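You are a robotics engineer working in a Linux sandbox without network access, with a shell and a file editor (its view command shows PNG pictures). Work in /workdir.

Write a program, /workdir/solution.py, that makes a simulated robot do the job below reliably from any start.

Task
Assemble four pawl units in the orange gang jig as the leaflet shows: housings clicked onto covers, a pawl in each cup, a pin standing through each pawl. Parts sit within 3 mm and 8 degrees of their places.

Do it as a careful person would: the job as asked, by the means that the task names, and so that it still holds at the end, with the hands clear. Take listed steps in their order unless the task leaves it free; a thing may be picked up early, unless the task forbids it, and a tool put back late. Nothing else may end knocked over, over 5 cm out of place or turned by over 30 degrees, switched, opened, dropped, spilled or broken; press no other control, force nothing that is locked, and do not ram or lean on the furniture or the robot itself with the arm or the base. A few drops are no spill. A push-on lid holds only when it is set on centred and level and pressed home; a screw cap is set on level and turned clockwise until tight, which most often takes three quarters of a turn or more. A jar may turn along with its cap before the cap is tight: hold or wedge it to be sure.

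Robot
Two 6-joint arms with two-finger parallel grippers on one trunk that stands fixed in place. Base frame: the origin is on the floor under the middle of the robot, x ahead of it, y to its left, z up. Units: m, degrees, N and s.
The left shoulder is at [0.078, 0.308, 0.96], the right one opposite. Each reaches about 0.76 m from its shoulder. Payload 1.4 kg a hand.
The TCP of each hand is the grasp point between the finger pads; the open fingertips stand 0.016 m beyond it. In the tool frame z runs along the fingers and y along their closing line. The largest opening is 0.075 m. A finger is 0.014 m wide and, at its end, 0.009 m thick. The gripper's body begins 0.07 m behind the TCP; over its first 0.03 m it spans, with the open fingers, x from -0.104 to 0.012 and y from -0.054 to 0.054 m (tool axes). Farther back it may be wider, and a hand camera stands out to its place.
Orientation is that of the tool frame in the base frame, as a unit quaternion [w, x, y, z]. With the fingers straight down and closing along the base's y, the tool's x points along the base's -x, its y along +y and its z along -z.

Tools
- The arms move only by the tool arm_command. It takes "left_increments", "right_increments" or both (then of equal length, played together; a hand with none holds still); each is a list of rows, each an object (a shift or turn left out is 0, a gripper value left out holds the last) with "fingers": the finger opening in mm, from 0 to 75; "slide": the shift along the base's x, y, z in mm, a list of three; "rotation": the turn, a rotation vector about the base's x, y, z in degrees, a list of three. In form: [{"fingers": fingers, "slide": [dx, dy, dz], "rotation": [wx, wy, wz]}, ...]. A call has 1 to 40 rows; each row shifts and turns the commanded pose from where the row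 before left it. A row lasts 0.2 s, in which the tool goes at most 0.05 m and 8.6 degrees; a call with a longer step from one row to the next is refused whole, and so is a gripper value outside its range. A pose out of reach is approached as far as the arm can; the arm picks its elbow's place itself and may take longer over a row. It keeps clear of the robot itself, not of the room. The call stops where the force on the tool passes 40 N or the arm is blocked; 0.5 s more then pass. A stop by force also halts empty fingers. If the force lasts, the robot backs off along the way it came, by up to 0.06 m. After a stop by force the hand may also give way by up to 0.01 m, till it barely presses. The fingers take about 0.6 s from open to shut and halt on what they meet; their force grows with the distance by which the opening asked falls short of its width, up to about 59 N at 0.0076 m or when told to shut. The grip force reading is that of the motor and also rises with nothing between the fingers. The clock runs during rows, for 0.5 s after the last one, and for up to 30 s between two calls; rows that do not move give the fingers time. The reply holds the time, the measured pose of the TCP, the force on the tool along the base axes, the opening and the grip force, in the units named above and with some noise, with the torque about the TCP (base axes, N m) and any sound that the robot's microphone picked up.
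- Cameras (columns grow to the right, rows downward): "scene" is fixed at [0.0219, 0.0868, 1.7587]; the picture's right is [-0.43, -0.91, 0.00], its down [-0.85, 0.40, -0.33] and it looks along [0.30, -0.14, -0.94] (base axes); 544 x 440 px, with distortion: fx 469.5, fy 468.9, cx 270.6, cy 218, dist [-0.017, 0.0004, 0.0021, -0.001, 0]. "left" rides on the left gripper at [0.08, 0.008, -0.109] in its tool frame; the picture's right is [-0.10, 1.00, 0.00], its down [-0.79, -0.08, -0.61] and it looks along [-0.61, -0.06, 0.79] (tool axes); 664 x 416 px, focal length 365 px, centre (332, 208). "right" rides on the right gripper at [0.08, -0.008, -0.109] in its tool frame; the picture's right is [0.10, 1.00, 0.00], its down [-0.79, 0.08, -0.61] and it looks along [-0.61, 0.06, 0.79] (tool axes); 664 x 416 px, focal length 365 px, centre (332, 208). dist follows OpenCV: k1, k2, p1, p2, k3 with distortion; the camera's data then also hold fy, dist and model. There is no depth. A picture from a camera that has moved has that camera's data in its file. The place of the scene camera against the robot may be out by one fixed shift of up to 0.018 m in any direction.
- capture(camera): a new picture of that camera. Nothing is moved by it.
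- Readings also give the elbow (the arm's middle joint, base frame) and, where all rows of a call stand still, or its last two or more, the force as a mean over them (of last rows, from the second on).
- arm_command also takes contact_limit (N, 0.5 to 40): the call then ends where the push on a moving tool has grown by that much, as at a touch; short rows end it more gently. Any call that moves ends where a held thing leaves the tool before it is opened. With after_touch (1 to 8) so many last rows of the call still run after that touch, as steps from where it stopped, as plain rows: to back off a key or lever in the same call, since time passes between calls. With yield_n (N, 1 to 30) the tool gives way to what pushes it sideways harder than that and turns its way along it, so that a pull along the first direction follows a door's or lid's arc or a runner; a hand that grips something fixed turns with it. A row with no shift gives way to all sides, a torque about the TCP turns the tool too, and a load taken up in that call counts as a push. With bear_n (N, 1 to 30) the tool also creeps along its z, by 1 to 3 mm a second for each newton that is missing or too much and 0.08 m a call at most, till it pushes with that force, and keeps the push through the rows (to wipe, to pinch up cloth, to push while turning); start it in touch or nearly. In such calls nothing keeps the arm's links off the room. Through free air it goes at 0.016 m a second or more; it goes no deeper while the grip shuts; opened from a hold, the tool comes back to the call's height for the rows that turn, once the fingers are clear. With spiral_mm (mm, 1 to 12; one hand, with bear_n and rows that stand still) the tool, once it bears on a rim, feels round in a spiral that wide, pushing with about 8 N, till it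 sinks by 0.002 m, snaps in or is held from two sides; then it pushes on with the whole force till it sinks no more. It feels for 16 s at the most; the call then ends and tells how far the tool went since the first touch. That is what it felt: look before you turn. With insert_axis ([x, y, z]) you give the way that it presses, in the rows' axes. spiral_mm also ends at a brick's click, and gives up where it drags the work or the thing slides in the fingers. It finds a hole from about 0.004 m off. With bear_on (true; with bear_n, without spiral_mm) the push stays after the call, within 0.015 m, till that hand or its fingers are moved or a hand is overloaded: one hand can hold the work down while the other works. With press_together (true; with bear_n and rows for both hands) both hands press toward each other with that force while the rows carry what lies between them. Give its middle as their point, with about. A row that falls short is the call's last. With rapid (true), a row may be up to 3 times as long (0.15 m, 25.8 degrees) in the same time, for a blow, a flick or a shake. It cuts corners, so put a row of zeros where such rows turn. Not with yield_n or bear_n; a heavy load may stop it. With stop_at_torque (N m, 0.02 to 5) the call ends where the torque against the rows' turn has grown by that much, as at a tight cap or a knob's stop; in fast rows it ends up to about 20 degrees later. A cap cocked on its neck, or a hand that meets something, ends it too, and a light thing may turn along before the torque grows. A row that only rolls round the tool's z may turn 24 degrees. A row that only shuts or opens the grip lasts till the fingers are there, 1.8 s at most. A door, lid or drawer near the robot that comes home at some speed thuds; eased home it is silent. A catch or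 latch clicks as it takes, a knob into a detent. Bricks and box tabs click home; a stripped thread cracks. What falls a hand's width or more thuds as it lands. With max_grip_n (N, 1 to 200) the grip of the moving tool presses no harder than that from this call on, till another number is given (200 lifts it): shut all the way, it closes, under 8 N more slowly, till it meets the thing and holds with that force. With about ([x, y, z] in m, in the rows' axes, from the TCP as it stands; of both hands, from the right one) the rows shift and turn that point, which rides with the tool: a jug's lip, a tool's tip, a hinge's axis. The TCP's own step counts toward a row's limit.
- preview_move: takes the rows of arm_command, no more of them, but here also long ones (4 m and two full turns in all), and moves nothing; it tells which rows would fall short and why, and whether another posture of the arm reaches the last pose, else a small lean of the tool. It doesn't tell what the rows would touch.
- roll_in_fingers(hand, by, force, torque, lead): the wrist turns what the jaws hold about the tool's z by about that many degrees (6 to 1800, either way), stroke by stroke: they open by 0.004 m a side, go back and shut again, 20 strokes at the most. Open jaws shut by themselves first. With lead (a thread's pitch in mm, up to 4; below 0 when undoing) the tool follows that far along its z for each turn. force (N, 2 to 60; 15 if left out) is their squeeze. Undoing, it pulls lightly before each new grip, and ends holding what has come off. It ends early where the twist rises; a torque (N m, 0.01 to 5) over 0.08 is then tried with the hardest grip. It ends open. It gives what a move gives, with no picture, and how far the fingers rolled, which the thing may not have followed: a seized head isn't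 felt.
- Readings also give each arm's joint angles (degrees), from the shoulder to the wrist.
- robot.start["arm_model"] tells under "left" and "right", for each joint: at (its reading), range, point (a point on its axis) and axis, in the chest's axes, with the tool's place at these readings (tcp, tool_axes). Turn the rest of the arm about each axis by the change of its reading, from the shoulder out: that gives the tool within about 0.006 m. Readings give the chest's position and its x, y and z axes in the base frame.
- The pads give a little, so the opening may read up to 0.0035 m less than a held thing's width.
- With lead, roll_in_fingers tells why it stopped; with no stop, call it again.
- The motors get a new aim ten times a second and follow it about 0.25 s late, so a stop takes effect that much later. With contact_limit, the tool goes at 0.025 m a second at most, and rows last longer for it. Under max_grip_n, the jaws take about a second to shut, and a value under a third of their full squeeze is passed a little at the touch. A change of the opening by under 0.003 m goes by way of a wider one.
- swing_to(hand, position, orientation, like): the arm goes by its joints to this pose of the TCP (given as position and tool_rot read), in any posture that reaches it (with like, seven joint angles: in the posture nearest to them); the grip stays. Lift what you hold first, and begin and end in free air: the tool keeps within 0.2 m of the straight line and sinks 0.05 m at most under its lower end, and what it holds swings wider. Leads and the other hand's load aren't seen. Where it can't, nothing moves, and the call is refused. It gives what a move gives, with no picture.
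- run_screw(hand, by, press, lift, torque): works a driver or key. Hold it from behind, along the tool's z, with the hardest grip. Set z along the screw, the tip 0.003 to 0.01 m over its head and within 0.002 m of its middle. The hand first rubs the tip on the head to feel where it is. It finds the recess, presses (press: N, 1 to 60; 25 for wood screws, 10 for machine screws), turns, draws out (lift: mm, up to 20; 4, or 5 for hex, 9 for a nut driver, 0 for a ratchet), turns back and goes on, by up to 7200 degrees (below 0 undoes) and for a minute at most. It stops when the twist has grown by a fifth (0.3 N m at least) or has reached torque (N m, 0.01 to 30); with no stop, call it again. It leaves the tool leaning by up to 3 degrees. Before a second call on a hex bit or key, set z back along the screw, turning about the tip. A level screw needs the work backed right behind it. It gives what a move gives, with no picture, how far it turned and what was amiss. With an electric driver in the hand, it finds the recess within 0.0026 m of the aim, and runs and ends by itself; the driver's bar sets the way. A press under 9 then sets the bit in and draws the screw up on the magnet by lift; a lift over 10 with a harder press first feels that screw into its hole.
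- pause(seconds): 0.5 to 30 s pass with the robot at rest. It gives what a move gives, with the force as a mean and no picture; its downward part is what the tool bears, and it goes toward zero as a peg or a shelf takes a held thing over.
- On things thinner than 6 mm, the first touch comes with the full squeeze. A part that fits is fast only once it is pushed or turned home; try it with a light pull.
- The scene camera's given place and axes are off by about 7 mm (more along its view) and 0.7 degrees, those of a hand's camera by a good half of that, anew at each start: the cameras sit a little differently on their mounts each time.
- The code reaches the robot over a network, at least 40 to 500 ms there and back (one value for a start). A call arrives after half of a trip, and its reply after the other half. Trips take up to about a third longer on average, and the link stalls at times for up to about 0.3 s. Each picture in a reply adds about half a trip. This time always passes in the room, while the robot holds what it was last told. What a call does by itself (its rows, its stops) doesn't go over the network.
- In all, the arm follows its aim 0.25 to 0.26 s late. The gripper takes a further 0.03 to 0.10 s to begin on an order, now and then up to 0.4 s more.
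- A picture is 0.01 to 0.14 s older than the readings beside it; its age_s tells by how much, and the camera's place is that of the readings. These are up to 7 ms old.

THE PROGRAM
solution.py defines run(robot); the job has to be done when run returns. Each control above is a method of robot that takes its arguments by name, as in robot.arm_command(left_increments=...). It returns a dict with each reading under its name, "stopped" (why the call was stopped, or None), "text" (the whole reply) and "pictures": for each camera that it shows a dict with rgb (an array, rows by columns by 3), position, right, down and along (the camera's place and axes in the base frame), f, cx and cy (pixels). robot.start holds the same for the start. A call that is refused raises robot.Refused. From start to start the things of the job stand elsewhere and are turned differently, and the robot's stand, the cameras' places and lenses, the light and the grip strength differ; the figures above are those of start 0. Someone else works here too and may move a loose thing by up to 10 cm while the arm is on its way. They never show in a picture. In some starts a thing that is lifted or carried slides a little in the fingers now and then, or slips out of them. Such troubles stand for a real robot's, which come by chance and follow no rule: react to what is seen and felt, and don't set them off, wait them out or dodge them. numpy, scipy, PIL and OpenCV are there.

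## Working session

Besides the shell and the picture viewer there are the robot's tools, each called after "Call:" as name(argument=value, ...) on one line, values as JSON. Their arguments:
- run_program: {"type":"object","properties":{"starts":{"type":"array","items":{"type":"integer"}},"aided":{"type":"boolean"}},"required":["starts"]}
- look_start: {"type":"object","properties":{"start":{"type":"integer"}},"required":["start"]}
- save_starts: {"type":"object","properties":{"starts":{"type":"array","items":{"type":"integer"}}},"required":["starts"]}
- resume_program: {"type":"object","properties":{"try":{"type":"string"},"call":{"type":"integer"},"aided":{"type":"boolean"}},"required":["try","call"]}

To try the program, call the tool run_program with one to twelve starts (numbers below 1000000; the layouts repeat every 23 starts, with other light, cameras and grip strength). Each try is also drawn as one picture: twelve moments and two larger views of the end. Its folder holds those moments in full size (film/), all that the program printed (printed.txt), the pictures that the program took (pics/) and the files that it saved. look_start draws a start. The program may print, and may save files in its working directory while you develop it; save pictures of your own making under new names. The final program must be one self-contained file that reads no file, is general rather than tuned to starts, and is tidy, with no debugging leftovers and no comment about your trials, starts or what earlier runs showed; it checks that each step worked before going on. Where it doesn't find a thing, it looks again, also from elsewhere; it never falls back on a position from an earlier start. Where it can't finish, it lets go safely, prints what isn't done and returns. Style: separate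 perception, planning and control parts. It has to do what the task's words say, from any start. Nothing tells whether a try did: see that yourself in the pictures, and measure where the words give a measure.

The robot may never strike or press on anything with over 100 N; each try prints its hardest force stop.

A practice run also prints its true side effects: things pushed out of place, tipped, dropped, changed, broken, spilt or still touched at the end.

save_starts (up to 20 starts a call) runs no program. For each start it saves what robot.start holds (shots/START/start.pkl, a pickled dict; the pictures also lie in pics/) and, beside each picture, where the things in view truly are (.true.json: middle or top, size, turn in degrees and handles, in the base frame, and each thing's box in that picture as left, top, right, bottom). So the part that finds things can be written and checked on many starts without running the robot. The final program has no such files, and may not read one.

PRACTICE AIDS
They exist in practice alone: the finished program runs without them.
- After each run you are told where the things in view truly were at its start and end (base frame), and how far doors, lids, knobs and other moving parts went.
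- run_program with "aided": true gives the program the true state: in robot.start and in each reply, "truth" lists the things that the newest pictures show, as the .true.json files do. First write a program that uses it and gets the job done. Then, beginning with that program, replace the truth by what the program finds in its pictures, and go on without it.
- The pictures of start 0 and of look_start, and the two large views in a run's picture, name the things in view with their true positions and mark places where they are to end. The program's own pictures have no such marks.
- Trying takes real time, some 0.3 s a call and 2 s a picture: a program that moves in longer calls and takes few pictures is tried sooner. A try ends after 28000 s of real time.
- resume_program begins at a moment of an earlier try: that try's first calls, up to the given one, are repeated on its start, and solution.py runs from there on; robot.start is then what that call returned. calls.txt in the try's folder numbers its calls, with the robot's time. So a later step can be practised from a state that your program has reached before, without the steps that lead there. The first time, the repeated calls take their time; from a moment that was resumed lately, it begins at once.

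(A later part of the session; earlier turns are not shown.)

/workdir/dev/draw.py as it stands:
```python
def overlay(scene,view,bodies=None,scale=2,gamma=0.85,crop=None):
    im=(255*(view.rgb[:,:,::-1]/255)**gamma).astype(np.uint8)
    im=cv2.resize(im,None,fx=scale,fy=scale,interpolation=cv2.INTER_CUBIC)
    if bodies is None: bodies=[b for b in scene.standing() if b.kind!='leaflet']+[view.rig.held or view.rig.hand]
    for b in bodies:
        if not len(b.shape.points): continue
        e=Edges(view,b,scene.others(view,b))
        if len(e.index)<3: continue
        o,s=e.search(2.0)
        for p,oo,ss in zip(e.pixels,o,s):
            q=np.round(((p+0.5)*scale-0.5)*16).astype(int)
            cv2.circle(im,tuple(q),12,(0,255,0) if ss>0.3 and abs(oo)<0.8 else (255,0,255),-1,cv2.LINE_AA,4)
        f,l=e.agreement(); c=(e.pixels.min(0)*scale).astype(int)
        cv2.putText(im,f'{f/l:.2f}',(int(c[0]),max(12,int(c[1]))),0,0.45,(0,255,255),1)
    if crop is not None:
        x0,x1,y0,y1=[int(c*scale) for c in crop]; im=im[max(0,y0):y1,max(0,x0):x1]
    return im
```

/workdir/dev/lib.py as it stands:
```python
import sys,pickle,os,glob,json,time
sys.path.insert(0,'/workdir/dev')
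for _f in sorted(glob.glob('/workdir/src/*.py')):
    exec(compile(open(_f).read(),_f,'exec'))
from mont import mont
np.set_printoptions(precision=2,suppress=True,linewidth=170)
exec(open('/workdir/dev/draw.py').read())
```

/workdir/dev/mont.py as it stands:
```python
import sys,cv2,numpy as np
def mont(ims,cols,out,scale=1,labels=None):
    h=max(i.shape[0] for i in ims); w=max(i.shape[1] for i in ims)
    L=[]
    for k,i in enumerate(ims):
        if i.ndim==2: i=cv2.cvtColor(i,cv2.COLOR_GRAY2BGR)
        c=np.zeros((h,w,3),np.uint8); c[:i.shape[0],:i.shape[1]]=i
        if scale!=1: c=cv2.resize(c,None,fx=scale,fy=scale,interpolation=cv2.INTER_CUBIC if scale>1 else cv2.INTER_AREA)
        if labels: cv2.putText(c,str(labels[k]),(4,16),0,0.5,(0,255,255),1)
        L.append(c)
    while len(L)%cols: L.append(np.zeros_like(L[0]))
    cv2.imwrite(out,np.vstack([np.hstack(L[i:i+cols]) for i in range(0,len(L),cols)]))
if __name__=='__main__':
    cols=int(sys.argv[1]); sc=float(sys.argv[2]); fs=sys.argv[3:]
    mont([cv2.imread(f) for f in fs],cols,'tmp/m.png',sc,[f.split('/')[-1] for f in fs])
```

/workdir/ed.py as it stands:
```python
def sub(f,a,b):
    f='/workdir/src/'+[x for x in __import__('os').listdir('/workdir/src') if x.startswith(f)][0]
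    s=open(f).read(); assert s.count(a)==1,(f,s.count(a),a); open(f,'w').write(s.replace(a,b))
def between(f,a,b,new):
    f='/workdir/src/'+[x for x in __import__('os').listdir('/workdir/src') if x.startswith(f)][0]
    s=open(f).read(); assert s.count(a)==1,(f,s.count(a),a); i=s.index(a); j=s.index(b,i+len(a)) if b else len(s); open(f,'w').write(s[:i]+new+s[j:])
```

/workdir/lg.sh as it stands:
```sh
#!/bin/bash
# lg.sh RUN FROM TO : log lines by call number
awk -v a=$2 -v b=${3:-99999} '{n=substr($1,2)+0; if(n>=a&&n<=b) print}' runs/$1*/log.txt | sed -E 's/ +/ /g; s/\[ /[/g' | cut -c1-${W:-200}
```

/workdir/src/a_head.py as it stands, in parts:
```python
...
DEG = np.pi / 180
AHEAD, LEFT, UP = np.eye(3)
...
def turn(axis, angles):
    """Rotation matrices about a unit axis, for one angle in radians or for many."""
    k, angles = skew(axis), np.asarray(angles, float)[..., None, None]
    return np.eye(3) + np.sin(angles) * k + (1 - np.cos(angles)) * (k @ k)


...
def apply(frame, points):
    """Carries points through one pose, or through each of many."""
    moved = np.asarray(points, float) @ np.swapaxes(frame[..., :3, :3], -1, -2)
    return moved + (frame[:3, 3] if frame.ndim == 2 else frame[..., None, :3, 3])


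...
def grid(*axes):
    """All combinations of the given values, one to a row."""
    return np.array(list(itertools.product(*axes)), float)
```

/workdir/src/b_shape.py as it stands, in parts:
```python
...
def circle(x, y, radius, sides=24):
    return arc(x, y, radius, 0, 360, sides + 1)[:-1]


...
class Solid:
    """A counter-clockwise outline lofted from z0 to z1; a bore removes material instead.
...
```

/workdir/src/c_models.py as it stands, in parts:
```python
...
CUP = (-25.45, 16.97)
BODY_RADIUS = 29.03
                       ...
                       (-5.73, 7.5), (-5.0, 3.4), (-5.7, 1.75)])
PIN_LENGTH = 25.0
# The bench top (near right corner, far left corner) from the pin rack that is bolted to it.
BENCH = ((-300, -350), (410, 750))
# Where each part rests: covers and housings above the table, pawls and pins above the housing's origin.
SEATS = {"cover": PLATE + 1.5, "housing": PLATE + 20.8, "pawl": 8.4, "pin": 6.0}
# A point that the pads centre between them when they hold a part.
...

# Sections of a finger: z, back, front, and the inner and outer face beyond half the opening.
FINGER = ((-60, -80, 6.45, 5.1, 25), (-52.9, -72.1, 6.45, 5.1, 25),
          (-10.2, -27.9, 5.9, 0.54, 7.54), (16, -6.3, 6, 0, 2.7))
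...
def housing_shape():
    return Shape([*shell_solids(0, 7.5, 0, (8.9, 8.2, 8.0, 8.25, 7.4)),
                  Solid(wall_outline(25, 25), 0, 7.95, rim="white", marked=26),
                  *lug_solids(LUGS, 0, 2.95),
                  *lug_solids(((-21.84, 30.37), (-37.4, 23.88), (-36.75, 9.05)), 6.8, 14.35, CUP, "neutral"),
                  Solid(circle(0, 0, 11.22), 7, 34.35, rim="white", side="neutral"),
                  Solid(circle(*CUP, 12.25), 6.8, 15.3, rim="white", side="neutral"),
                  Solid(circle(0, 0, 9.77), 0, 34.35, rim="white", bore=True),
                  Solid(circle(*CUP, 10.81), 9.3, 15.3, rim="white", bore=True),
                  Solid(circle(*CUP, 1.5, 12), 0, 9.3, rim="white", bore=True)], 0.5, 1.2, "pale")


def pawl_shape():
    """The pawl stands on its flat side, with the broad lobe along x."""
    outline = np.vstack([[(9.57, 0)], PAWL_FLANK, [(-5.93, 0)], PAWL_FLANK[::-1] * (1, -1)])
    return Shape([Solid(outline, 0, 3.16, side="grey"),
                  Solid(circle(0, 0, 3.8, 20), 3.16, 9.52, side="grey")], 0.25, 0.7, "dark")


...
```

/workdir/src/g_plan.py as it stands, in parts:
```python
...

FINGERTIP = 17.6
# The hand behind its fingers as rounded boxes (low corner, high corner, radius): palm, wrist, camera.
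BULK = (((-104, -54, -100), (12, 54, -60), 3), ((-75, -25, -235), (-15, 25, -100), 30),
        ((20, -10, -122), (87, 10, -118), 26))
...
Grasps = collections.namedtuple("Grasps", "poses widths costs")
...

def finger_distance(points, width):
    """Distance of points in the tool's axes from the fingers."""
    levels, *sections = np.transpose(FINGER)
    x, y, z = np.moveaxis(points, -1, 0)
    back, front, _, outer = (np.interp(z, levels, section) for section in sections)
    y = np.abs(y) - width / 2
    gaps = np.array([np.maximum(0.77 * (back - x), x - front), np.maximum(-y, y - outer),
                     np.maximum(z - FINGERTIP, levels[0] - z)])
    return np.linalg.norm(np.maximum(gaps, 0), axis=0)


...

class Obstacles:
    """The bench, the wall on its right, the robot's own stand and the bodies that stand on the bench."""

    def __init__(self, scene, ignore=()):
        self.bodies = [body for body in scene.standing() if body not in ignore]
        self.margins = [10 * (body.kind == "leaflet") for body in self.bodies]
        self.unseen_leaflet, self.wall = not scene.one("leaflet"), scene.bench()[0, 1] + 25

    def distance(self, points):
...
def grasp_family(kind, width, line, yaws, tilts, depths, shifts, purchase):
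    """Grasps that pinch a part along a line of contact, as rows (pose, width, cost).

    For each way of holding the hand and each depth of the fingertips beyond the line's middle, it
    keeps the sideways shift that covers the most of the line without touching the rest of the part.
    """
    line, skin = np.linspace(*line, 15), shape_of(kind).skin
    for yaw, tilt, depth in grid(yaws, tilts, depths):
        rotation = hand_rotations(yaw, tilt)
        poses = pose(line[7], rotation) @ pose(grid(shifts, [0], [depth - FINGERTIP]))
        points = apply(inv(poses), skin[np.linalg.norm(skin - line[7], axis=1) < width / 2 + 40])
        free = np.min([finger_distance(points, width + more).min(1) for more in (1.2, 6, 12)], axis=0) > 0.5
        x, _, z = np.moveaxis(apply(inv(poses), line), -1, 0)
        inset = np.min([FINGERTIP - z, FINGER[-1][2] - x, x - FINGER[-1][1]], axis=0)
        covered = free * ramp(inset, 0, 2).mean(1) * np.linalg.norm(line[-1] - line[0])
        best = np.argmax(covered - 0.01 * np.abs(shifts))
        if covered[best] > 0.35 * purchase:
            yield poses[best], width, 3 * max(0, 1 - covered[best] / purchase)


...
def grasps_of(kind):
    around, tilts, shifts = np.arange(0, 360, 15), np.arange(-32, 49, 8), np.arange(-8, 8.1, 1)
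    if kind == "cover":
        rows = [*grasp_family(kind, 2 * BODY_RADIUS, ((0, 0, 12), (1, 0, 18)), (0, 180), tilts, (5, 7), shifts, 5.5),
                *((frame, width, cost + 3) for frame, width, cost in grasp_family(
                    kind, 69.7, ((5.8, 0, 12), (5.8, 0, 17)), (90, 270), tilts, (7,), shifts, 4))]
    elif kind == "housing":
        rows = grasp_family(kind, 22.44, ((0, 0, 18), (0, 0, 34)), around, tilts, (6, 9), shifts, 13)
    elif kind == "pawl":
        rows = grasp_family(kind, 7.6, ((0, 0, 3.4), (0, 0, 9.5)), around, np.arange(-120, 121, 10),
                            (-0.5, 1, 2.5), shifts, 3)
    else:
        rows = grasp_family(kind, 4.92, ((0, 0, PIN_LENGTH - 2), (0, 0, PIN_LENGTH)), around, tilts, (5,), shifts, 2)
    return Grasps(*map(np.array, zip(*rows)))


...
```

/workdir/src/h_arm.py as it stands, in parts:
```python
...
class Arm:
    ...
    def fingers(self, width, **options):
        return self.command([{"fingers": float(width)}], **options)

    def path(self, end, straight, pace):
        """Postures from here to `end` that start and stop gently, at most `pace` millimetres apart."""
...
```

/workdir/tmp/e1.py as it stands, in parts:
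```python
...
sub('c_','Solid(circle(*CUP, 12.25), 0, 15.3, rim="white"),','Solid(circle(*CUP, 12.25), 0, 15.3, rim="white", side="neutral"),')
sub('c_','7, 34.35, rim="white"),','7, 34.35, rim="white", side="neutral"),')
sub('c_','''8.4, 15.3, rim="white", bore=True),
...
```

View /workdir/tmp/m.png

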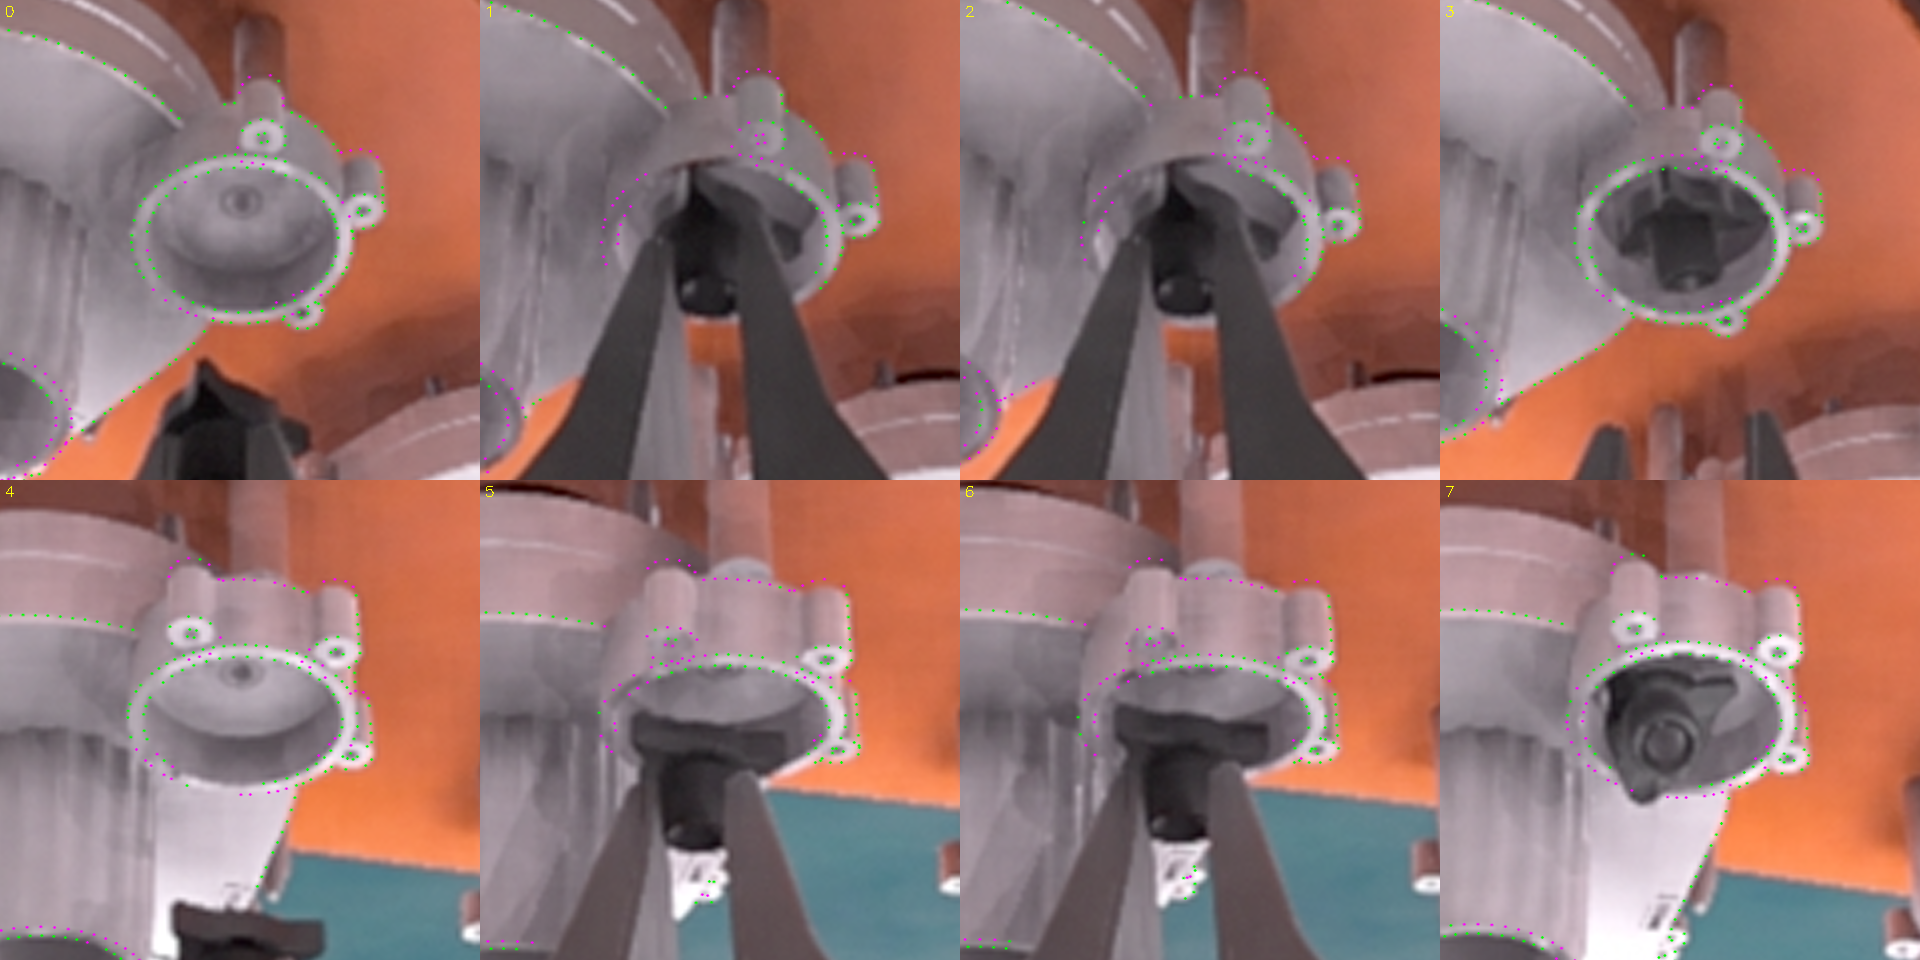

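```bash
cd /workdir && cat dev/x5.py; ls runs/021_start12 runs/020_start12; W=170 ./lg.sh 021 314 | head -90
```

```text
_cr=Arm.creep; _sh=Arm.shift; _T=[]
def cr(s,tool,pt,*a):
    _T[:]=[tool,pt]; r=_cr(s,tool,pt,*a); _T[:]=[]; return r
def sh(s,o,*a):
    _sh(s,o,*a)
    if _T: log('   step',o,'miss',apply(_T[0],_T[1])-apply(s.rig.tool(),_T[1]))
Arm.creep=cr; Arm.shift=sh
def run(robot):
    Spy(robot); J=load('/workdir/runs/015_start12/ck314.pkl'); _N['calls']=314; J.lookout.survey=lambda:0
    try: J.run()
    except Exception: traceback.print_exc()
    show(J.scene)
runs/020_start12:
calls.txt
film
film.png
log.txt
pics
printed.txt
solution.py

runs/021_start12:
calls.txt
film
film.png
log.txt
ov
pics
printed.txt
solution.py
[315 522s] move l [359.8 38.4 132.1] by 170.3 err [0.64 0.49 -0.99] rot [-0.04 -0.45 -0.01] F [1.1, -2.4, 0.8] w 6.4
[316 522s] look left 0.3s shift [0.74 0.17] han0.69/753 hou0.85/1056 hou0.80/357 hou0.54/732 hou0.84/591 jig0.69/831
[317 524s] move l [359.8 38.4 112.1] by 18.9 err [-0.73 -0.82 -0.4 ] rot [0.08 0.27 0.15] F [-1.9, 0.3, 0.7] w 6.4
[318 524s] look left 0.4s shift [0.21 0.08] han0.69/753 hou0.82/1043 hou0.79/483 hou0.55/729 hou0.78/495 jig0.65/840
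[327 533s] look left 0.5s shift [0.21 0.12] han0.69/753 hou0.81/1059 hou0.79/468 hou0.59/738 hou0.82/489 jig0.64/844
[327 533s] END 8 1.2,0.3 2.2,-0.2 1.9,-0.2 -0.5,1.6 -0.4,0.6 -0.1,0.3 -0.2,0.2 -0.2,0.3 0.0,0.2 dz 2.3 seen [0.3 -0.03 -0.01]
[342 546s] look left 0.5s shift [0.66 0.12] han0.70/753 hou0.82/1047 hou0.79/526 hou0.60/720 hou0.82/489 jig0.64/853
[342 546s] END 13 -2.1,-0.6 -0.8,-1.4 0.2,-0.7 0.2,-0.7 0.3,-0.9 0.4,0.3 0.3,0.3 0.3,0.3 -0.4,-0.4 -0.3,-0.1 -0.3,-0.1 -0.3,-0.1 0.7,0.1 0.7,0.0 dz 1.2 seen [0.53 -0.43 0
[357 560s] look left 0.3s shift [0.53 0.06] han0.69/753 hou0.80/1099 hou0.79/361 hou0.63/753 hou0.84/492 jig0.64/823
[357 560s] END 13 2.6,3.2 2.4,2.6 1.5,1.8 -0.5,1.8 -0.7,1.9 -0.1,0.3 -0.1,0.4 -0.2,0.4 0.5,-0.2 0.6,-0.3 0.2,-0.6 0.1,-0.5 -0.0,-0.4 -1.1,0.5 dz 0.1 seen [0.46 0.29 -0.17
[362 565s] look left 0.4s shift [0.21 0.08] han0.70/749 hou0.82/1078 hou0.81/437 hou0.63/753 hou0.83/486 jig0.64/848
[362 565s] END 4 -2.2,-0.3 -1.4,-0.0 0.1,-1.0 1.1,-0.6 -0.0,0.2 dz 0.5 seen [0.27 -0.22 -0.11]
[373 575s] look left 0.4s shift [0.35 0.13] han0.70/749 hou0.84/1084 hou0.81/437 hou0.62/747 hou0.77/477 jig0.63/857
[373 575s] END 10 -0.5,1.0 -0.1,0.8 -0.1,0.7 0.1,0.6 0.4,-0.7 0.8,-0.8 0.6,-0.6 -0.4,-0.1 -0.4,-0.1 0.4,0.2 0.1,0.1 dz 0.6 seen [0.09 -0.39 0.1 ]
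[388 589s] look left 0.6s shift [0.23 0.08] han0.71/749 hou0.82/1075 hou0.81/466 hou0.69/726 hou0.84/495 jig0.63/842
[388 589s] END 13 0.9,-2.3 0.4,-2.3 -1.0,-1.3 -0.3,-0.3 -0.4,-0.3 0.4,0.5 0.2,0.4 0.5,0.3 0.1,-0.3 0.3,-0.4 0.6,-0.6 0.3,-0.4 -0.4,-0.0 -0.4,-0.0 dz 0.6 seen [0.36 0.05 0
[403 603s] look left 0.5s shift [0.31 0.1 ] han0.71/749 hou0.84/1072 hou0.81/470 hou0.67/726 hou0.78/489 jig0.63/836
[403 603s] END 13 -0.7,0.1 0.1,0.5 0.0,0.5 -0.2,0.7 -0.3,0.8 -0.5,-0.0 1.0,-1.5 0.0,-0.4 0.0,-0.4 0.0,-0.4 0.7,0.2 -0.0,0.5 -0.5,1.0 -0.5,0.1 dz -1.0 seen [0.28 0.12 0.06
[417 616s] look left 0.4s shift [0.51 0.1 ] han0.70/752 hou0.83/1062 hou0.81/470 hou0.71/732 hou0.82/495 jig0.66/844
[417 616s] END 13 0.0,-0.3 0.5,-0.6 0.5,-0.4 -0.5,0.7 -0.6,0.6 -0.7,0.6 0.5,-0.5 0.5,-0.5 -0.6,0.5 0.6,-0.2 0.6,-0.3 -1.3,1.1 -1.4,1.1 0.1,0.1 dz -1.8 seen [0.27 0.1 -0.0
[432 629s] look left 0.5s shift [0.41 0.1 ] han0.65/752 hou0.83/1022 hou0.87/456 hou0.62/522 hou0.81/369 jig0.63/851
[432 629s] END sink -0.2,0.0,3.5 -0.0,-0.2,3.8 0.5,-0.5,4.9 0.2,-0.1,5.3 -0.4,0.3,6.6 -0.4,0.1,7.7 -0.4,0.2,9.7 0.5,-0.5,11.6 0.1,-0.0,12.2 -0.2,0.2,13.0 0.2,-0.2,15.8 -0
[433 632s] move l [360.1 37.6 110. ] by 20.1 err [-0.08 -0.03 0.15] rot [-0.09 -0.12 -0.07] F [3.0, -2.2, -0.4] w 6.4
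[434 637s] move l [464.3 38. 132.1] by 106.6 err [1.43 -0.55 0.12] rot [-0.37 -0.07 -0.02] F [-1.9, 1.6, -0.4] w 6.4
[435 637s] look left 0.5s shift [0.88 0.19] han0.70/752 hou0.87/362 hou0.87/729 hou0.74/975 hou0.87/540 jig0.56/708 str0.75/255 rac0.99/18
[436 640s] move l [464.3 38. 112.1] by 20.5 err [-1.25 -0.43 0.07] rot [0.19 -0.1 -0.06] F [0.5, 0.0, 0.3] w 6.4
[437 640s] look left 0.6s shift [0.72 0.07] han0.71/749 hou0.87/576 hou0.88/672 hou0.74/899 hou0.86/477 jig0.56/695 str0.80/270
[447 649s] look left 0.5s shift [0.35 0.1 ] han0.72/749 hou0.86/623 hou0.88/619 hou0.75/857 hou0.84/462 jig0.55/685 str0.82/276
[447 649s] END 9 2.0,0.9 2.2,0.6 1.0,0.4 0.6,-0.5 -1.2,0.1 0.2,-0.3 0.7,-0.5 0.8,-0.5 -0.1,-0.4 0.0,-0.1 dz 5.0 seen [0.35 0.14 -0.14]
[462 663s] look left 0.5s shift [0.35 0.09] han0.72/750 hou0.87/612 hou0.88/666 hou0.76/866 hou0.84/459 jig0.56/685 str0.83/273
[462 663s] END 13 -2.0,-0.6 -1.7,0.3 0.1,0.3 0.6,-0.2 -0.0,0.3 -0.2,0.5 -0.1,0.5 0.2,-1.1 0.1,-1.1 -0.7,-0.7 0.4,-0.2 -0.6,0.9 -0.5,0.8 0.1,0.3 dz -0.9 seen [0.44 0.05 0.
[477 677s] look left 0.5s shift [0.77 0.1 ] han0.72/750 hou0.87/631 hou0.88/663 hou0.75/860 hou0.83/441 jig0.58/691 str0.85/279
[477 677s] END 13 -0.5,-1.0 -0.4,-1.1 -0.6,0.2 -0.5,0.2 1.0,-0.9 1.1,-0.9 0.4,0.2 -0.1,0.5 1.2,-0.2 0.4,0.7 -1.0,0.5 -0.8,0.4 -0.9,0.4 1.5,-1.1 dz 1.7 seen [0.43 -0.12 0.
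[492 691s] look left 0.6s shift [1. 0.22] han0.72/750 hou0.88/631 hou0.87/648 hou0.80/845 hou0.83/453 jig0.56/676 str0.83/288
[492 691s] END 13 3.0,0.6 1.8,-0.2 1.2,0.1 0.6,0.8 -0.9,0.7 1.5,-0.6 0.7,-0.5 -1.6,1.0 0.4,-0.3 0.2,-1.0 -0.1,-0.5 -0.5,0.5 -0.7,0.5 -0.7,0.5 dz -1.9 seen [-0.45 -0.11 0.
[507 705s] look left 0.6s shift [0.83 0.09] han0.72/750 hou0.87/600 hou0.88/619 hou0.76/867 hou0.85/465 jig0.56/685 str0.84/273
[507 705s] END 13 1.1,-1.2 -0.2,-0.6 -0.2,-0.6 0.4,0.6 -0.6,1.1 -0.3,0.9 0.5,-0.4 0.4,-0.8 -0.5,-0.1 1.0,-0.9 0.9,-0.9 0.2,0.5 0.1,0.6 -1.2,0.7 dz -0.5 seen [0.33 -0.23 0
[512 710s] look left 0.4s shift [0.49 0.04] han0.72/750 hou0.87/609 hou0.88/618 hou0.81/833 hou0.85/474 jig0.58/699 str0.83/279
[512 710s] END 4 -0.7,2.5 0.7,1.5 0.3,0.5 0.6,0.4 0.1,-0.2 dz -1.1 seen [0.29 -0.37 0.19]
[515 713s] look left 0.5s shift [0.52 0.07] han0.72/750 hou0.89/603 hou0.88/627 hou0.80/857 hou0.86/471 jig0.57/687 str0.84/285
[515 713s] END 2 -1.2,-0.8 -0.8,-0.9 -0.2,0.1 dz 0.1 seen [0.41 -0. 0.15]
[519 717s] look left 0.4s shift [1.07 0.07] han0.73/750 hou0.86/600 hou0.88/648 hou0.81/888 hou0.84/471 jig0.59/675 str0.84/270
[519 717s] END 3 -0.6,-0.7 -0.3,-1.3 0.2,-0.3 -0.0,-0.2 dz 0.3 seen [0.47 -0.5 0.83]
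[534 730s] look left 0.6s shift [0.69 0.08] han0.72/750 hou0.88/706 hou0.92/493 hou0.79/831 hou0.81/408 jig0.54/716 str0.83/284
[534 730s] END sink -0.5,0.3,2.5 -0.6,0.2,2.7 -0.8,0.3,2.7 -0.0,1.1,4.4 1.0,0.2,5.8 1.2,0.2,7.4 -0.1,0.1,9.9 -0.2,0.2,11.1 1.2,-1.0,14.3 1.4,-1.1,15.0 -1.0,0.7,16.9 0.0,0
```

```bash
cd /workdir && cat > tmp/e2.py <<'E'
import sys; sys.path.insert(0,'/workdir')
from ed import *
sub('c_','6.8, 14.35, CUP, "neutral"),','7.4, 14.35, CUP, "neutral"),')
sub('c_','Solid(circle(*CUP, 12.25), 6.8, 15.3,','Solid(circle(*CUP, 12.25), 6.5, 15.3,')
sub('c_','7, 34.35, rim="white", side="neutral"),','7, 34.35, rim="white"),')
sub('c_','"pawl": 8.4, "pin": 6.0}','"pawl": 9.3, "pin": 3.8}')
sub('c_','PIN_LENGTH = 25.0\n','PAWL_HEIGHT = 9.52\nPIN_LENGTH = 25.0\n')
sub('c_','3.16, 9.52, side="grey")','3.16, PAWL_HEIGHT, side="grey")')
sub('c_','# Sections of a finger: z,','# Sections of a finger as it shows in pictures: z,')
between('g_','FINGERTIP = 17.6','# The hand behind','''FINGERTIP = 17.3
# The room that a finger takes up, as boxes (low corner, high corner) with y counted from its inner face.
FINGER_BOXES = (((-7, 0, 5.3), (7, 9, FINGERTIP)), ((-32.5, 0, -12.7), (8, 10.2, 5.3)), ((-74, 0, -60), (8, 26, -12.7)))
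''')
between('g_','def finger_distance','class Obstacles','''def box_distance(points, low, high):
    return np.linalg.norm(points - np.clip(points, low, high), axis=-1)


def finger_distance(points, width):
    """Distance of points in the tool's axes from the fingers."""
    folded = np.where(LEFT, np.abs(points) - width / 2, points)
    return np.min([box_distance(folded, low, high) for low, high in FINGER_BOXES], axis=0)


def hand_distance(points, width):
    boxes = [box_distance(points, low, high) - radius for low, high, radius in BULK]
    return np.min([finger_distance(points, width), *boxes], axis=0)


def hand_corners(width):
    """The hand's outermost points, each with a radius."""
    finger = np.vstack([grid(*zip(low, high), [0]) for low, high in FINGER_BOXES]) + (0, width / 2, 0, 0)
    table = np.vstack([finger, finger * (1, -1, 1, 1), *(grid(*zip(low, high), [r]) for low, high, r in BULK)])
    return table[:, :3], table[:, 3]


''')
sub('g_','inset = np.min([FINGERTIP - z, FINGER[-1][2] - x, x - FINGER[-1][1]], axis=0)','inset = np.min([FINGERTIP - z, FINGER_BOXES[0][1][0] - np.abs(x)], axis=0)')
between('g_','    if kind == "cover":\n        rows = [*grasp','    return Grasps(','''    if kind == "cover":
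        rows = [*grasp_family(kind, 2 * BODY_RADIUS, ((0, 0, 12), (1, 0, 18)), (0, 180), tilts, (4, 6), shifts, 5.5),
                *((frame, width, cost + 3) for frame, width, cost in grasp_family(
                    kind, 69.7, ((5.8, 0, 12), (5.8, 0, 17)), (90, 270), tilts, (5,), shifts, 4))]
    elif kind == "housing":
        rows = grasp_family(kind, 22.44, ((0, 0, 21), (0, 0, 34)), around, tilts, (3, 6), shifts, 11)
    elif kind == "pawl":
        rows = grasp_family(kind, 7.6, ((0, 0, 3.4), (0, 0, PAWL_HEIGHT)), around, np.arange(-128, 129, 8),
                            (-0.3, 0.8, 1.8), shifts, 3.5)
    else:
        rows = grasp_family(kind, 4.92, ((0, 0, PIN_LENGTH - 2), (0, 0, PIN_LENGTH)), around, (-8, 0, 8, 16),
                            (4,), shifts, 2)
''')
E
python3 tmp/e2.py
cat > tmp/v4.py <<'E'
exec(open('/workdir/dev/lib.py').read())
for k in ('cover','housing','pawl','pin'):
    t=time.time(); G=grasps_of(k); print(k,len(G.poses),round(time.time()-t,1))
    seen=set()
    for P,w,c in zip(*G):
        y=np.degrees(np.arctan2(-P[0,1],P[1,1])); R=turn(UP,-y*DEG)@P[:3,:3]; tl=np.degrees(np.arctan2(R[0,2],-R[2,2]))
        if k=='cover' or abs(y)<1 and (k!='pawl' or abs(tl)<35 or abs(abs(tl)-100)<22):
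            cs=apply(P,hand_corners(w)[0][:8])
            print('  yaw',round(y),'tilt',round(tl),'w',round(w),'cost',round(c,1),'tip',apply(P,(0,0,FINGERTIP)),'low',cs[:,2].min().round(1))
E
python3 tmp/v4.py; ls tmp/*.py; grep -l plan_move tmp/*.py
```

```text
cover 55 1.0
  yaw 0 tilt -8 w 58 cost 0.0 tip [-2.04  0.   11.32] low 10.3
  yaw 0 tilt 0 w 58 cost 0.0 tip [ 0.5  0.  11. ] low 11.0
  yaw 0 tilt 0 w 58 cost 0.0 tip [0.5 0.  9. ] low 9.0
  yaw 0 tilt 8 w 58 cost 0.0 tip [ 1.06  0.   11.04] low 10.1
  yaw 0 tilt 8 w 58 cost 0.0 tip [1.34 0.   9.06] low 8.1
  yaw 0 tilt 16 w 58 cost 0.0 tip [ 1.6   0.   11.15] low 9.2
  yaw 0 tilt 16 w 58 cost 0.0 tip [2.15 0.   9.23] low 7.3
  yaw 0 tilt 24 w 58 cost 0.0 tip [ 2.13  0.   11.35] low 8.5
  yaw 0 tilt 24 w 58 cost 0.0 tip [2.94 0.   9.52] low 6.7
  yaw 0 tilt 32 w 58 cost 0.0 tip [ 2.62  0.   11.61] low 7.9
  yaw 0 tilt 32 w 58 cost 0.0 tip [3.68 0.   9.91] low 6.2
  yaw 0 tilt 40 w 58 cost 0.0 tip [ 3.07  0.   11.94] low 7.4
  yaw 0 tilt 40 w 58 cost 0.0 tip [3.59 0.   9.76] low 5.3
  yaw 0 tilt 48 w 58 cost 0.0 tip [ 3.47  0.   12.32] low 7.1
  yaw 0 tilt 48 w 58 cost 0.0 tip [ 4.29  0.   10.24] low 5.0
  yaw 180 tilt -32 w 58 cost 0.0 tip [ 2.62 -0.   11.61] low 7.9
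  yaw 180 tilt -32 w 58 cost 0.0 tip [ 3.68 -0.    9.91] low 6.2
  yaw 180 tilt -24 w 58 cost 0.0 tip [ 2.13 -0.   11.35] low 8.5
  yaw 180 tilt -24 w 58 cost 0.0 tip [ 2.94 -0.    9.52] low 6.7
  yaw 180 tilt -16 w 58 cost 0.0 tip [ 1.6  -0.   11.15] low 9.2
  yaw 180 tilt -16 w 58 cost 0.0 tip [ 2.15 -0.    9.23] low 7.3
  yaw 180 tilt -8 w 58 cost 0.0 tip [ 1.06 -0.   11.04] low 10.1
  yaw 180 tilt -8 w 58 cost 0.0 tip [ 1.34 -0.    9.06] low 8.1
  yaw 180 tilt 0 w 58 cost 0.0 tip [ 0.5  0.  11. ] low 11.0
  yaw 180 tilt 0 w 58 cost 0.0 tip [0.5 0.  9. ] low 9.0
  yaw 180 tilt 8 w 58 cost 0.0 tip [-0.06  0.   11.04] low 10.1
  yaw 180 tilt 8 w 58 cost 0.0 tip [-0.34  0.    9.06] low 8.1
  yaw 180 tilt 16 w 58 cost 0.0 tip [-0.6   0.   11.15] low 9.2
  yaw 180 tilt 16 w 58 cost 0.0 tip [-2.12  0.    9.51] low 7.6
  yaw 180 tilt 24 w 58 cost 0.0 tip [-2.04  0.   11.75] low 8.9
  yaw 180 tilt 24 w 58 cost 0.0 tip [-3.77  0.   10.33] low 7.5
  yaw 180 tilt 32 w 58 cost 0.0 tip [-4.16  0.   13.2 ] low 9.5
  yaw 180 tilt 32 w 58 cost 0.0 tip [-5.22  0.   11.5 ] low 7.8
  yaw 180 tilt 40 w 58 cost 0.0 tip [-5.14  0.   14.51] low 10.0
  yaw 180 tilt 40 w 58 cost 0.0 tip [-6.42  0.   12.97] low 8.5
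  yaw 180 tilt 48 w 58 cost 0.5 tip [-5.82  0.   16.04] low 10.8
  yaw 180 tilt 48 w 58 cost 0.5 tip [-7.3  0.  14.7] low 9.5
  yaw 90 tilt 0 w 70 cost 3.0 tip [5.8 0.  9.5] low 9.5
  yaw 90 tilt 8 w 70 cost 3.0 tip [5.8  0.7  9.55] low 8.6
  yaw 90 tilt 16 w 70 cost 3.0 tip [5.8  1.38 9.69] low 7.8
  yaw 90 tilt 24 w 70 cost 3.0 tip [5.8  2.03 9.93] low 7.1
  yaw 90 tilt 32 w 70 cost 3.0 tip [ 5.8   2.65 10.26] low 6.6
  yaw 90 tilt 40 w 70 cost 3.0 tip [ 5.8   3.21 10.67] low 6.2
  yaw 90 tilt 48 w 70 cost 3.0 tip [ 5.8   3.72 11.15] low 6.0
  yaw -90 tilt -32 w 70 cost 3.0 tip [ 5.8   2.65 10.26] low 6.6
  yaw -90 tilt -24 w 70 cost 3.0 tip [5.8  2.03 9.93] low 7.1
  yaw -90 tilt -16 w 70 cost 3.0 tip [5.8  1.38 9.69] low 7.8
  yaw -90 tilt -8 w 70 cost 3.0 tip [5.8  0.7  9.55] low 8.6
  yaw -90 tilt 0 w 70 cost 3.0 tip [5.8 0.  9.5] low 9.5
  yaw -90 tilt 8 w 70 cost 3.0 tip [ 5.8  -0.7   9.55] low 8.6
  yaw -90 tilt 16 w 70 cost 3.0 tip [ 5.8  -1.38  9.69] low 7.8
  yaw -90 tilt 24 w 70 cost 3.0 tip [ 5.8  -2.03  9.93] low 7.1
  yaw -90 tilt 32 w 70 cost 3.0 tip [ 5.8  -2.65 10.26] low 6.6
  yaw -90 tilt 40 w 70 cost 3.0 tip [ 5.8  -3.21 10.67] low 6.2
  yaw -90 tilt 48 w 70 cost 3.0 tip [ 5.8  -3.72 11.15] low 6.0
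housing 528 9.8
  yaw 0 tilt -32 w 22 cost 0.6 tip [-1.59  0.   24.96] low 21.2
  yaw 0 tilt -32 w 22 cost 0.0 tip [-3.18  0.   22.41] low 18.7
  yaw 0 tilt -24 w 22 cost 0.7 tip [-1.22  0.   24.76] low 21.9
  yaw 0 tilt -24 w 22 cost 0.0 tip [-2.44  0.   22.02] low 19.2
  yaw 0 tilt -16 w 22 cost 0.7 tip [-0.83  0.   24.62] low 22.7
  yaw 0 tilt -16 w 22 cost 0.0 tip [-1.65  0.   21.73] low 19.8
  yaw 0 tilt -8 w 22 cost 0.7 tip [-0.42  0.   24.53] low 23.6
  yaw 0 tilt -8 w 22 cost 0.0 tip [-0.84  0.   21.56] low 20.6
  yaw 0 tilt 0 w 22 cost 0.7 tip [ 0.   0.  24.5] low 24.5
  yaw 0 tilt 0 w 22 cost 0.0 tip [ 0.   0.  21.5] low 21.5
  yaw 0 tilt 8 w 22 cost 0.7 tip [ 0.42  0.   24.53] low 23.6
  yaw 0 tilt 8 w 22 cost 0.0 tip [ 0.84  0.   21.56] low 20.6
  yaw 0 tilt 16 w 22 cost 0.7 tip [ 0.83  0.   24.62] low 22.7
  yaw 0 tilt 16 w 22 cost 0.0 tip [ 1.65  0.   21.73] low 19.8
  yaw 0 tilt 24 w 22 cost 0.7 tip [ 1.22  0.   24.76] low 21.9
  yaw 0 tilt 24 w 22 cost 0.0 tip [ 2.44  0.   22.02] low 19.2
  yaw 0 tilt 32 w 22 cost 0.6 tip [ 1.59  0.   24.96] low 21.2
  yaw 0 tilt 32 w 22 cost 0.0 tip [ 3.18  0.   22.41] low 18.7
  yaw 0 tilt 40 w 22 cost 0.6 tip [ 1.93  0.   25.2 ] low 20.7
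  yaw 0 tilt 40 w 22 cost 0.0 tip [ 3.86  0.   22.9 ] low 18.4
  yaw 0 tilt 48 w 22 cost 0.5 tip [ 2.23  0.   25.49] low 20.3
  yaw 0 tilt 48 w 22 cost 0.0 tip [ 4.46  0.   23.49] low 18.3
pawl 1649 8.9
  yaw 0 tilt -120 w 8 cost 1.6 tip [ 1.44  0.   12.56] low 0.5
  yaw 0 tilt -112 w 8 cost 0.6 tip [ 0.2   0.   11.77] low 0.8
  yaw 0 tilt -104 w 8 cost 1.9 tip [ 0.43  0.   11.51] low 1.8
  yaw 0 tilt -104 w 8 cost 0.3 tip [-0.54  0.   11.75] low 2.1
  yaw 0 tilt -96 w 8 cost 1.3 tip [-0.38  0.   10.52] low 2.3
  yaw 0 tilt -96 w 8 cost 0.0 tip [-1.37  0.   10.63] low 2.4
  yaw 0 tilt -88 w 8 cost 1.1 tip [-0.94  0.   10.43] low 3.4
  yaw 0 tilt -88 w 8 cost 0.0 tip [-1.94  0.   10.39] low 3.4
  yaw 0 tilt -80 w 8 cost 0.9 tip [-1.48  0.   10.26] low 3.4
  yaw 0 tilt -80 w 8 cost 0.0 tip [-2.47  0.   10.09] low 3.2
  yaw 0 tilt -32 w 8 cost 1.6 tip [0.16 0.   6.71] low 3.0
  yaw 0 tilt -32 w 8 cost 0.6 tip [-0.42  0.    5.78] low 2.1
  yaw 0 tilt -32 w 8 cost 0.0 tip [-3.5   0.    6.52] low 2.8
  yaw 0 tilt -24 w 8 cost 1.5 tip [0.12 0.   6.73] low 3.9
  yaw 0 tilt -24 w 8 cost 0.6 tip [-0.33  0.    5.73] low 2.9
  yaw 0 tilt -24 w 8 cost 0.0 tip [-0.73  0.    4.82] low 2.0
  yaw 0 tilt -16 w 8 cost 1.5 tip [0.08 0.   6.75] low 4.8
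  yaw 0 tilt -16 w 8 cost 0.5 tip [-0.22  0.    5.69] low 3.8
  yaw 0 tilt -16 w 8 cost 0.0 tip [-0.5   0.    4.73] low 2.8
  yaw 0 tilt -8 w 8 cost 1.4 tip [0.04 0.   6.76] low 5.8
  yaw 0 tilt -8 w 8 cost 0.5 tip [-0.11  0.    5.67] low 4.7
  yaw 0 tilt -8 w 8 cost 0.0 tip [-0.25  0.    4.68] low 3.7
  yaw 0 tilt 0 w 8 cost 1.4 tip [0.   0.   6.76] low 6.8
  yaw 0 tilt 0 w 8 cost 0.5 tip [0.   0.   5.66] low 5.7
  yaw 0 tilt 0 w 8 cost 0.0 tip [0.   0.   4.66] low 4.7
  yaw 0 tilt 8 w 8 cost 1.4 tip [-0.04  0.    6.76] low 5.8
  yaw 0 tilt 8 w 8 cost 0.5 tip [0.11 0.   5.67] low 4.7
  yaw 0 tilt 8 w 8 cost 0.0 tip [0.25 0.   4.68] low 3.7
  yaw 0 tilt 16 w 8 cost 1.5 tip [-0.08  0.    6.75] low 4.8
  yaw 0 tilt 16 w 8 cost 0.5 tip [0.22 0.   5.69] low 3.8
  yaw 0 tilt 16 w 8 cost 0.0 tip [0.5  0.   4.73] low 2.8
  yaw 0 tilt 24 w 8 cost 1.5 tip [-0.12  0.    6.73] low 3.9
  yaw 0 tilt 24 w 8 cost 0.6 tip [0.33 0.   5.73] low 2.9
  yaw 0 tilt 24 w 8 cost 0.0 tip [2.56 0.   5.63] low 2.8
  yaw 0 tilt 32 w 8 cost 1.6 tip [-0.16  0.    6.71] low 3.0
  yaw 0 tilt 32 w 8 cost 0.6 tip [1.27 0.   6.31] low 2.6
  yaw 0 tilt 32 w 8 cost 0.0 tip [3.5  0.   6.52] low 2.8
  yaw 0 tilt 80 w 8 cost 0.9 tip [ 1.48  0.   10.26] low 3.4
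  yaw 0 tilt 80 w 8 cost 0.0 tip [ 2.47  0.   10.09] low 3.2
  yaw 0 tilt 88 w 8 cost 1.1 tip [ 0.94  0.   10.43] low 3.4
  yaw 0 tilt 88 w 8 cost 0.0 tip [ 1.94  0.   10.39] low 3.4
  yaw 0 tilt 96 w 8 cost 1.3 tip [ 0.38  0.   10.52] low 2.3
  yaw 0 tilt 96 w 8 cost 0.0 tip [ 1.37  0.   10.63] low 2.4
  yaw 0 tilt 104 w 8 cost 1.9 tip [-0.43  0.   11.51] low 1.8
  yaw 0 tilt 104 w 8 cost 0.3 tip [ 0.54  0.   11.75] low 2.1
  yaw 0 tilt 112 w 8 cost 1.3 tip [-0.58  0.   12.7 ] low 1.7
pin 96 0.3
  yaw 0 tilt -8 w 5 cost 0 tip [-0.56  0.   20.04] low 19.1
  yaw 0 tilt 0 w 5 cost 0 tip [ 0.  0. 20.] low 20.0
  yaw 0 tilt 8 w 5 cost 0 tip [ 0.56  0.   20.04] low 19.1
  yaw 0 tilt 16 w 5 cost 0 tip [ 1.1   0.   20.15] low 18.2
tmp/e1.py
tmp/e2.py
tmp/ld.py
tmp/raw.py
tmp/res.py
tmp/t1.py
tmp/t10.py
tmp/t11.py
tmp/t2.py
tmp/t3.py
tmp/t4.py
tmp/t5.py
tmp/t6.py
tmp/t7.py
tmp/t8.py
tmp/t9.py
tmp/u1.py
tmp/u2.py
tmp/u3.py
tmp/u4.py
tmp/u5.py
tmp/u6.py
tmp/u7.py
tmp/u8.py
tmp/u9.py
tmp/v1.py
tmp/v2.py
tmp/v3.py
tmp/v4.py
tmp/w1.py
tmp/w10.py
tmp/w11.py
tmp/w2.py
tmp/w3.py
tmp/w4.py
tmp/w5.py
tmp/w6.py
tmp/w7.py
tmp/w8.py
tmp/w9.py
```

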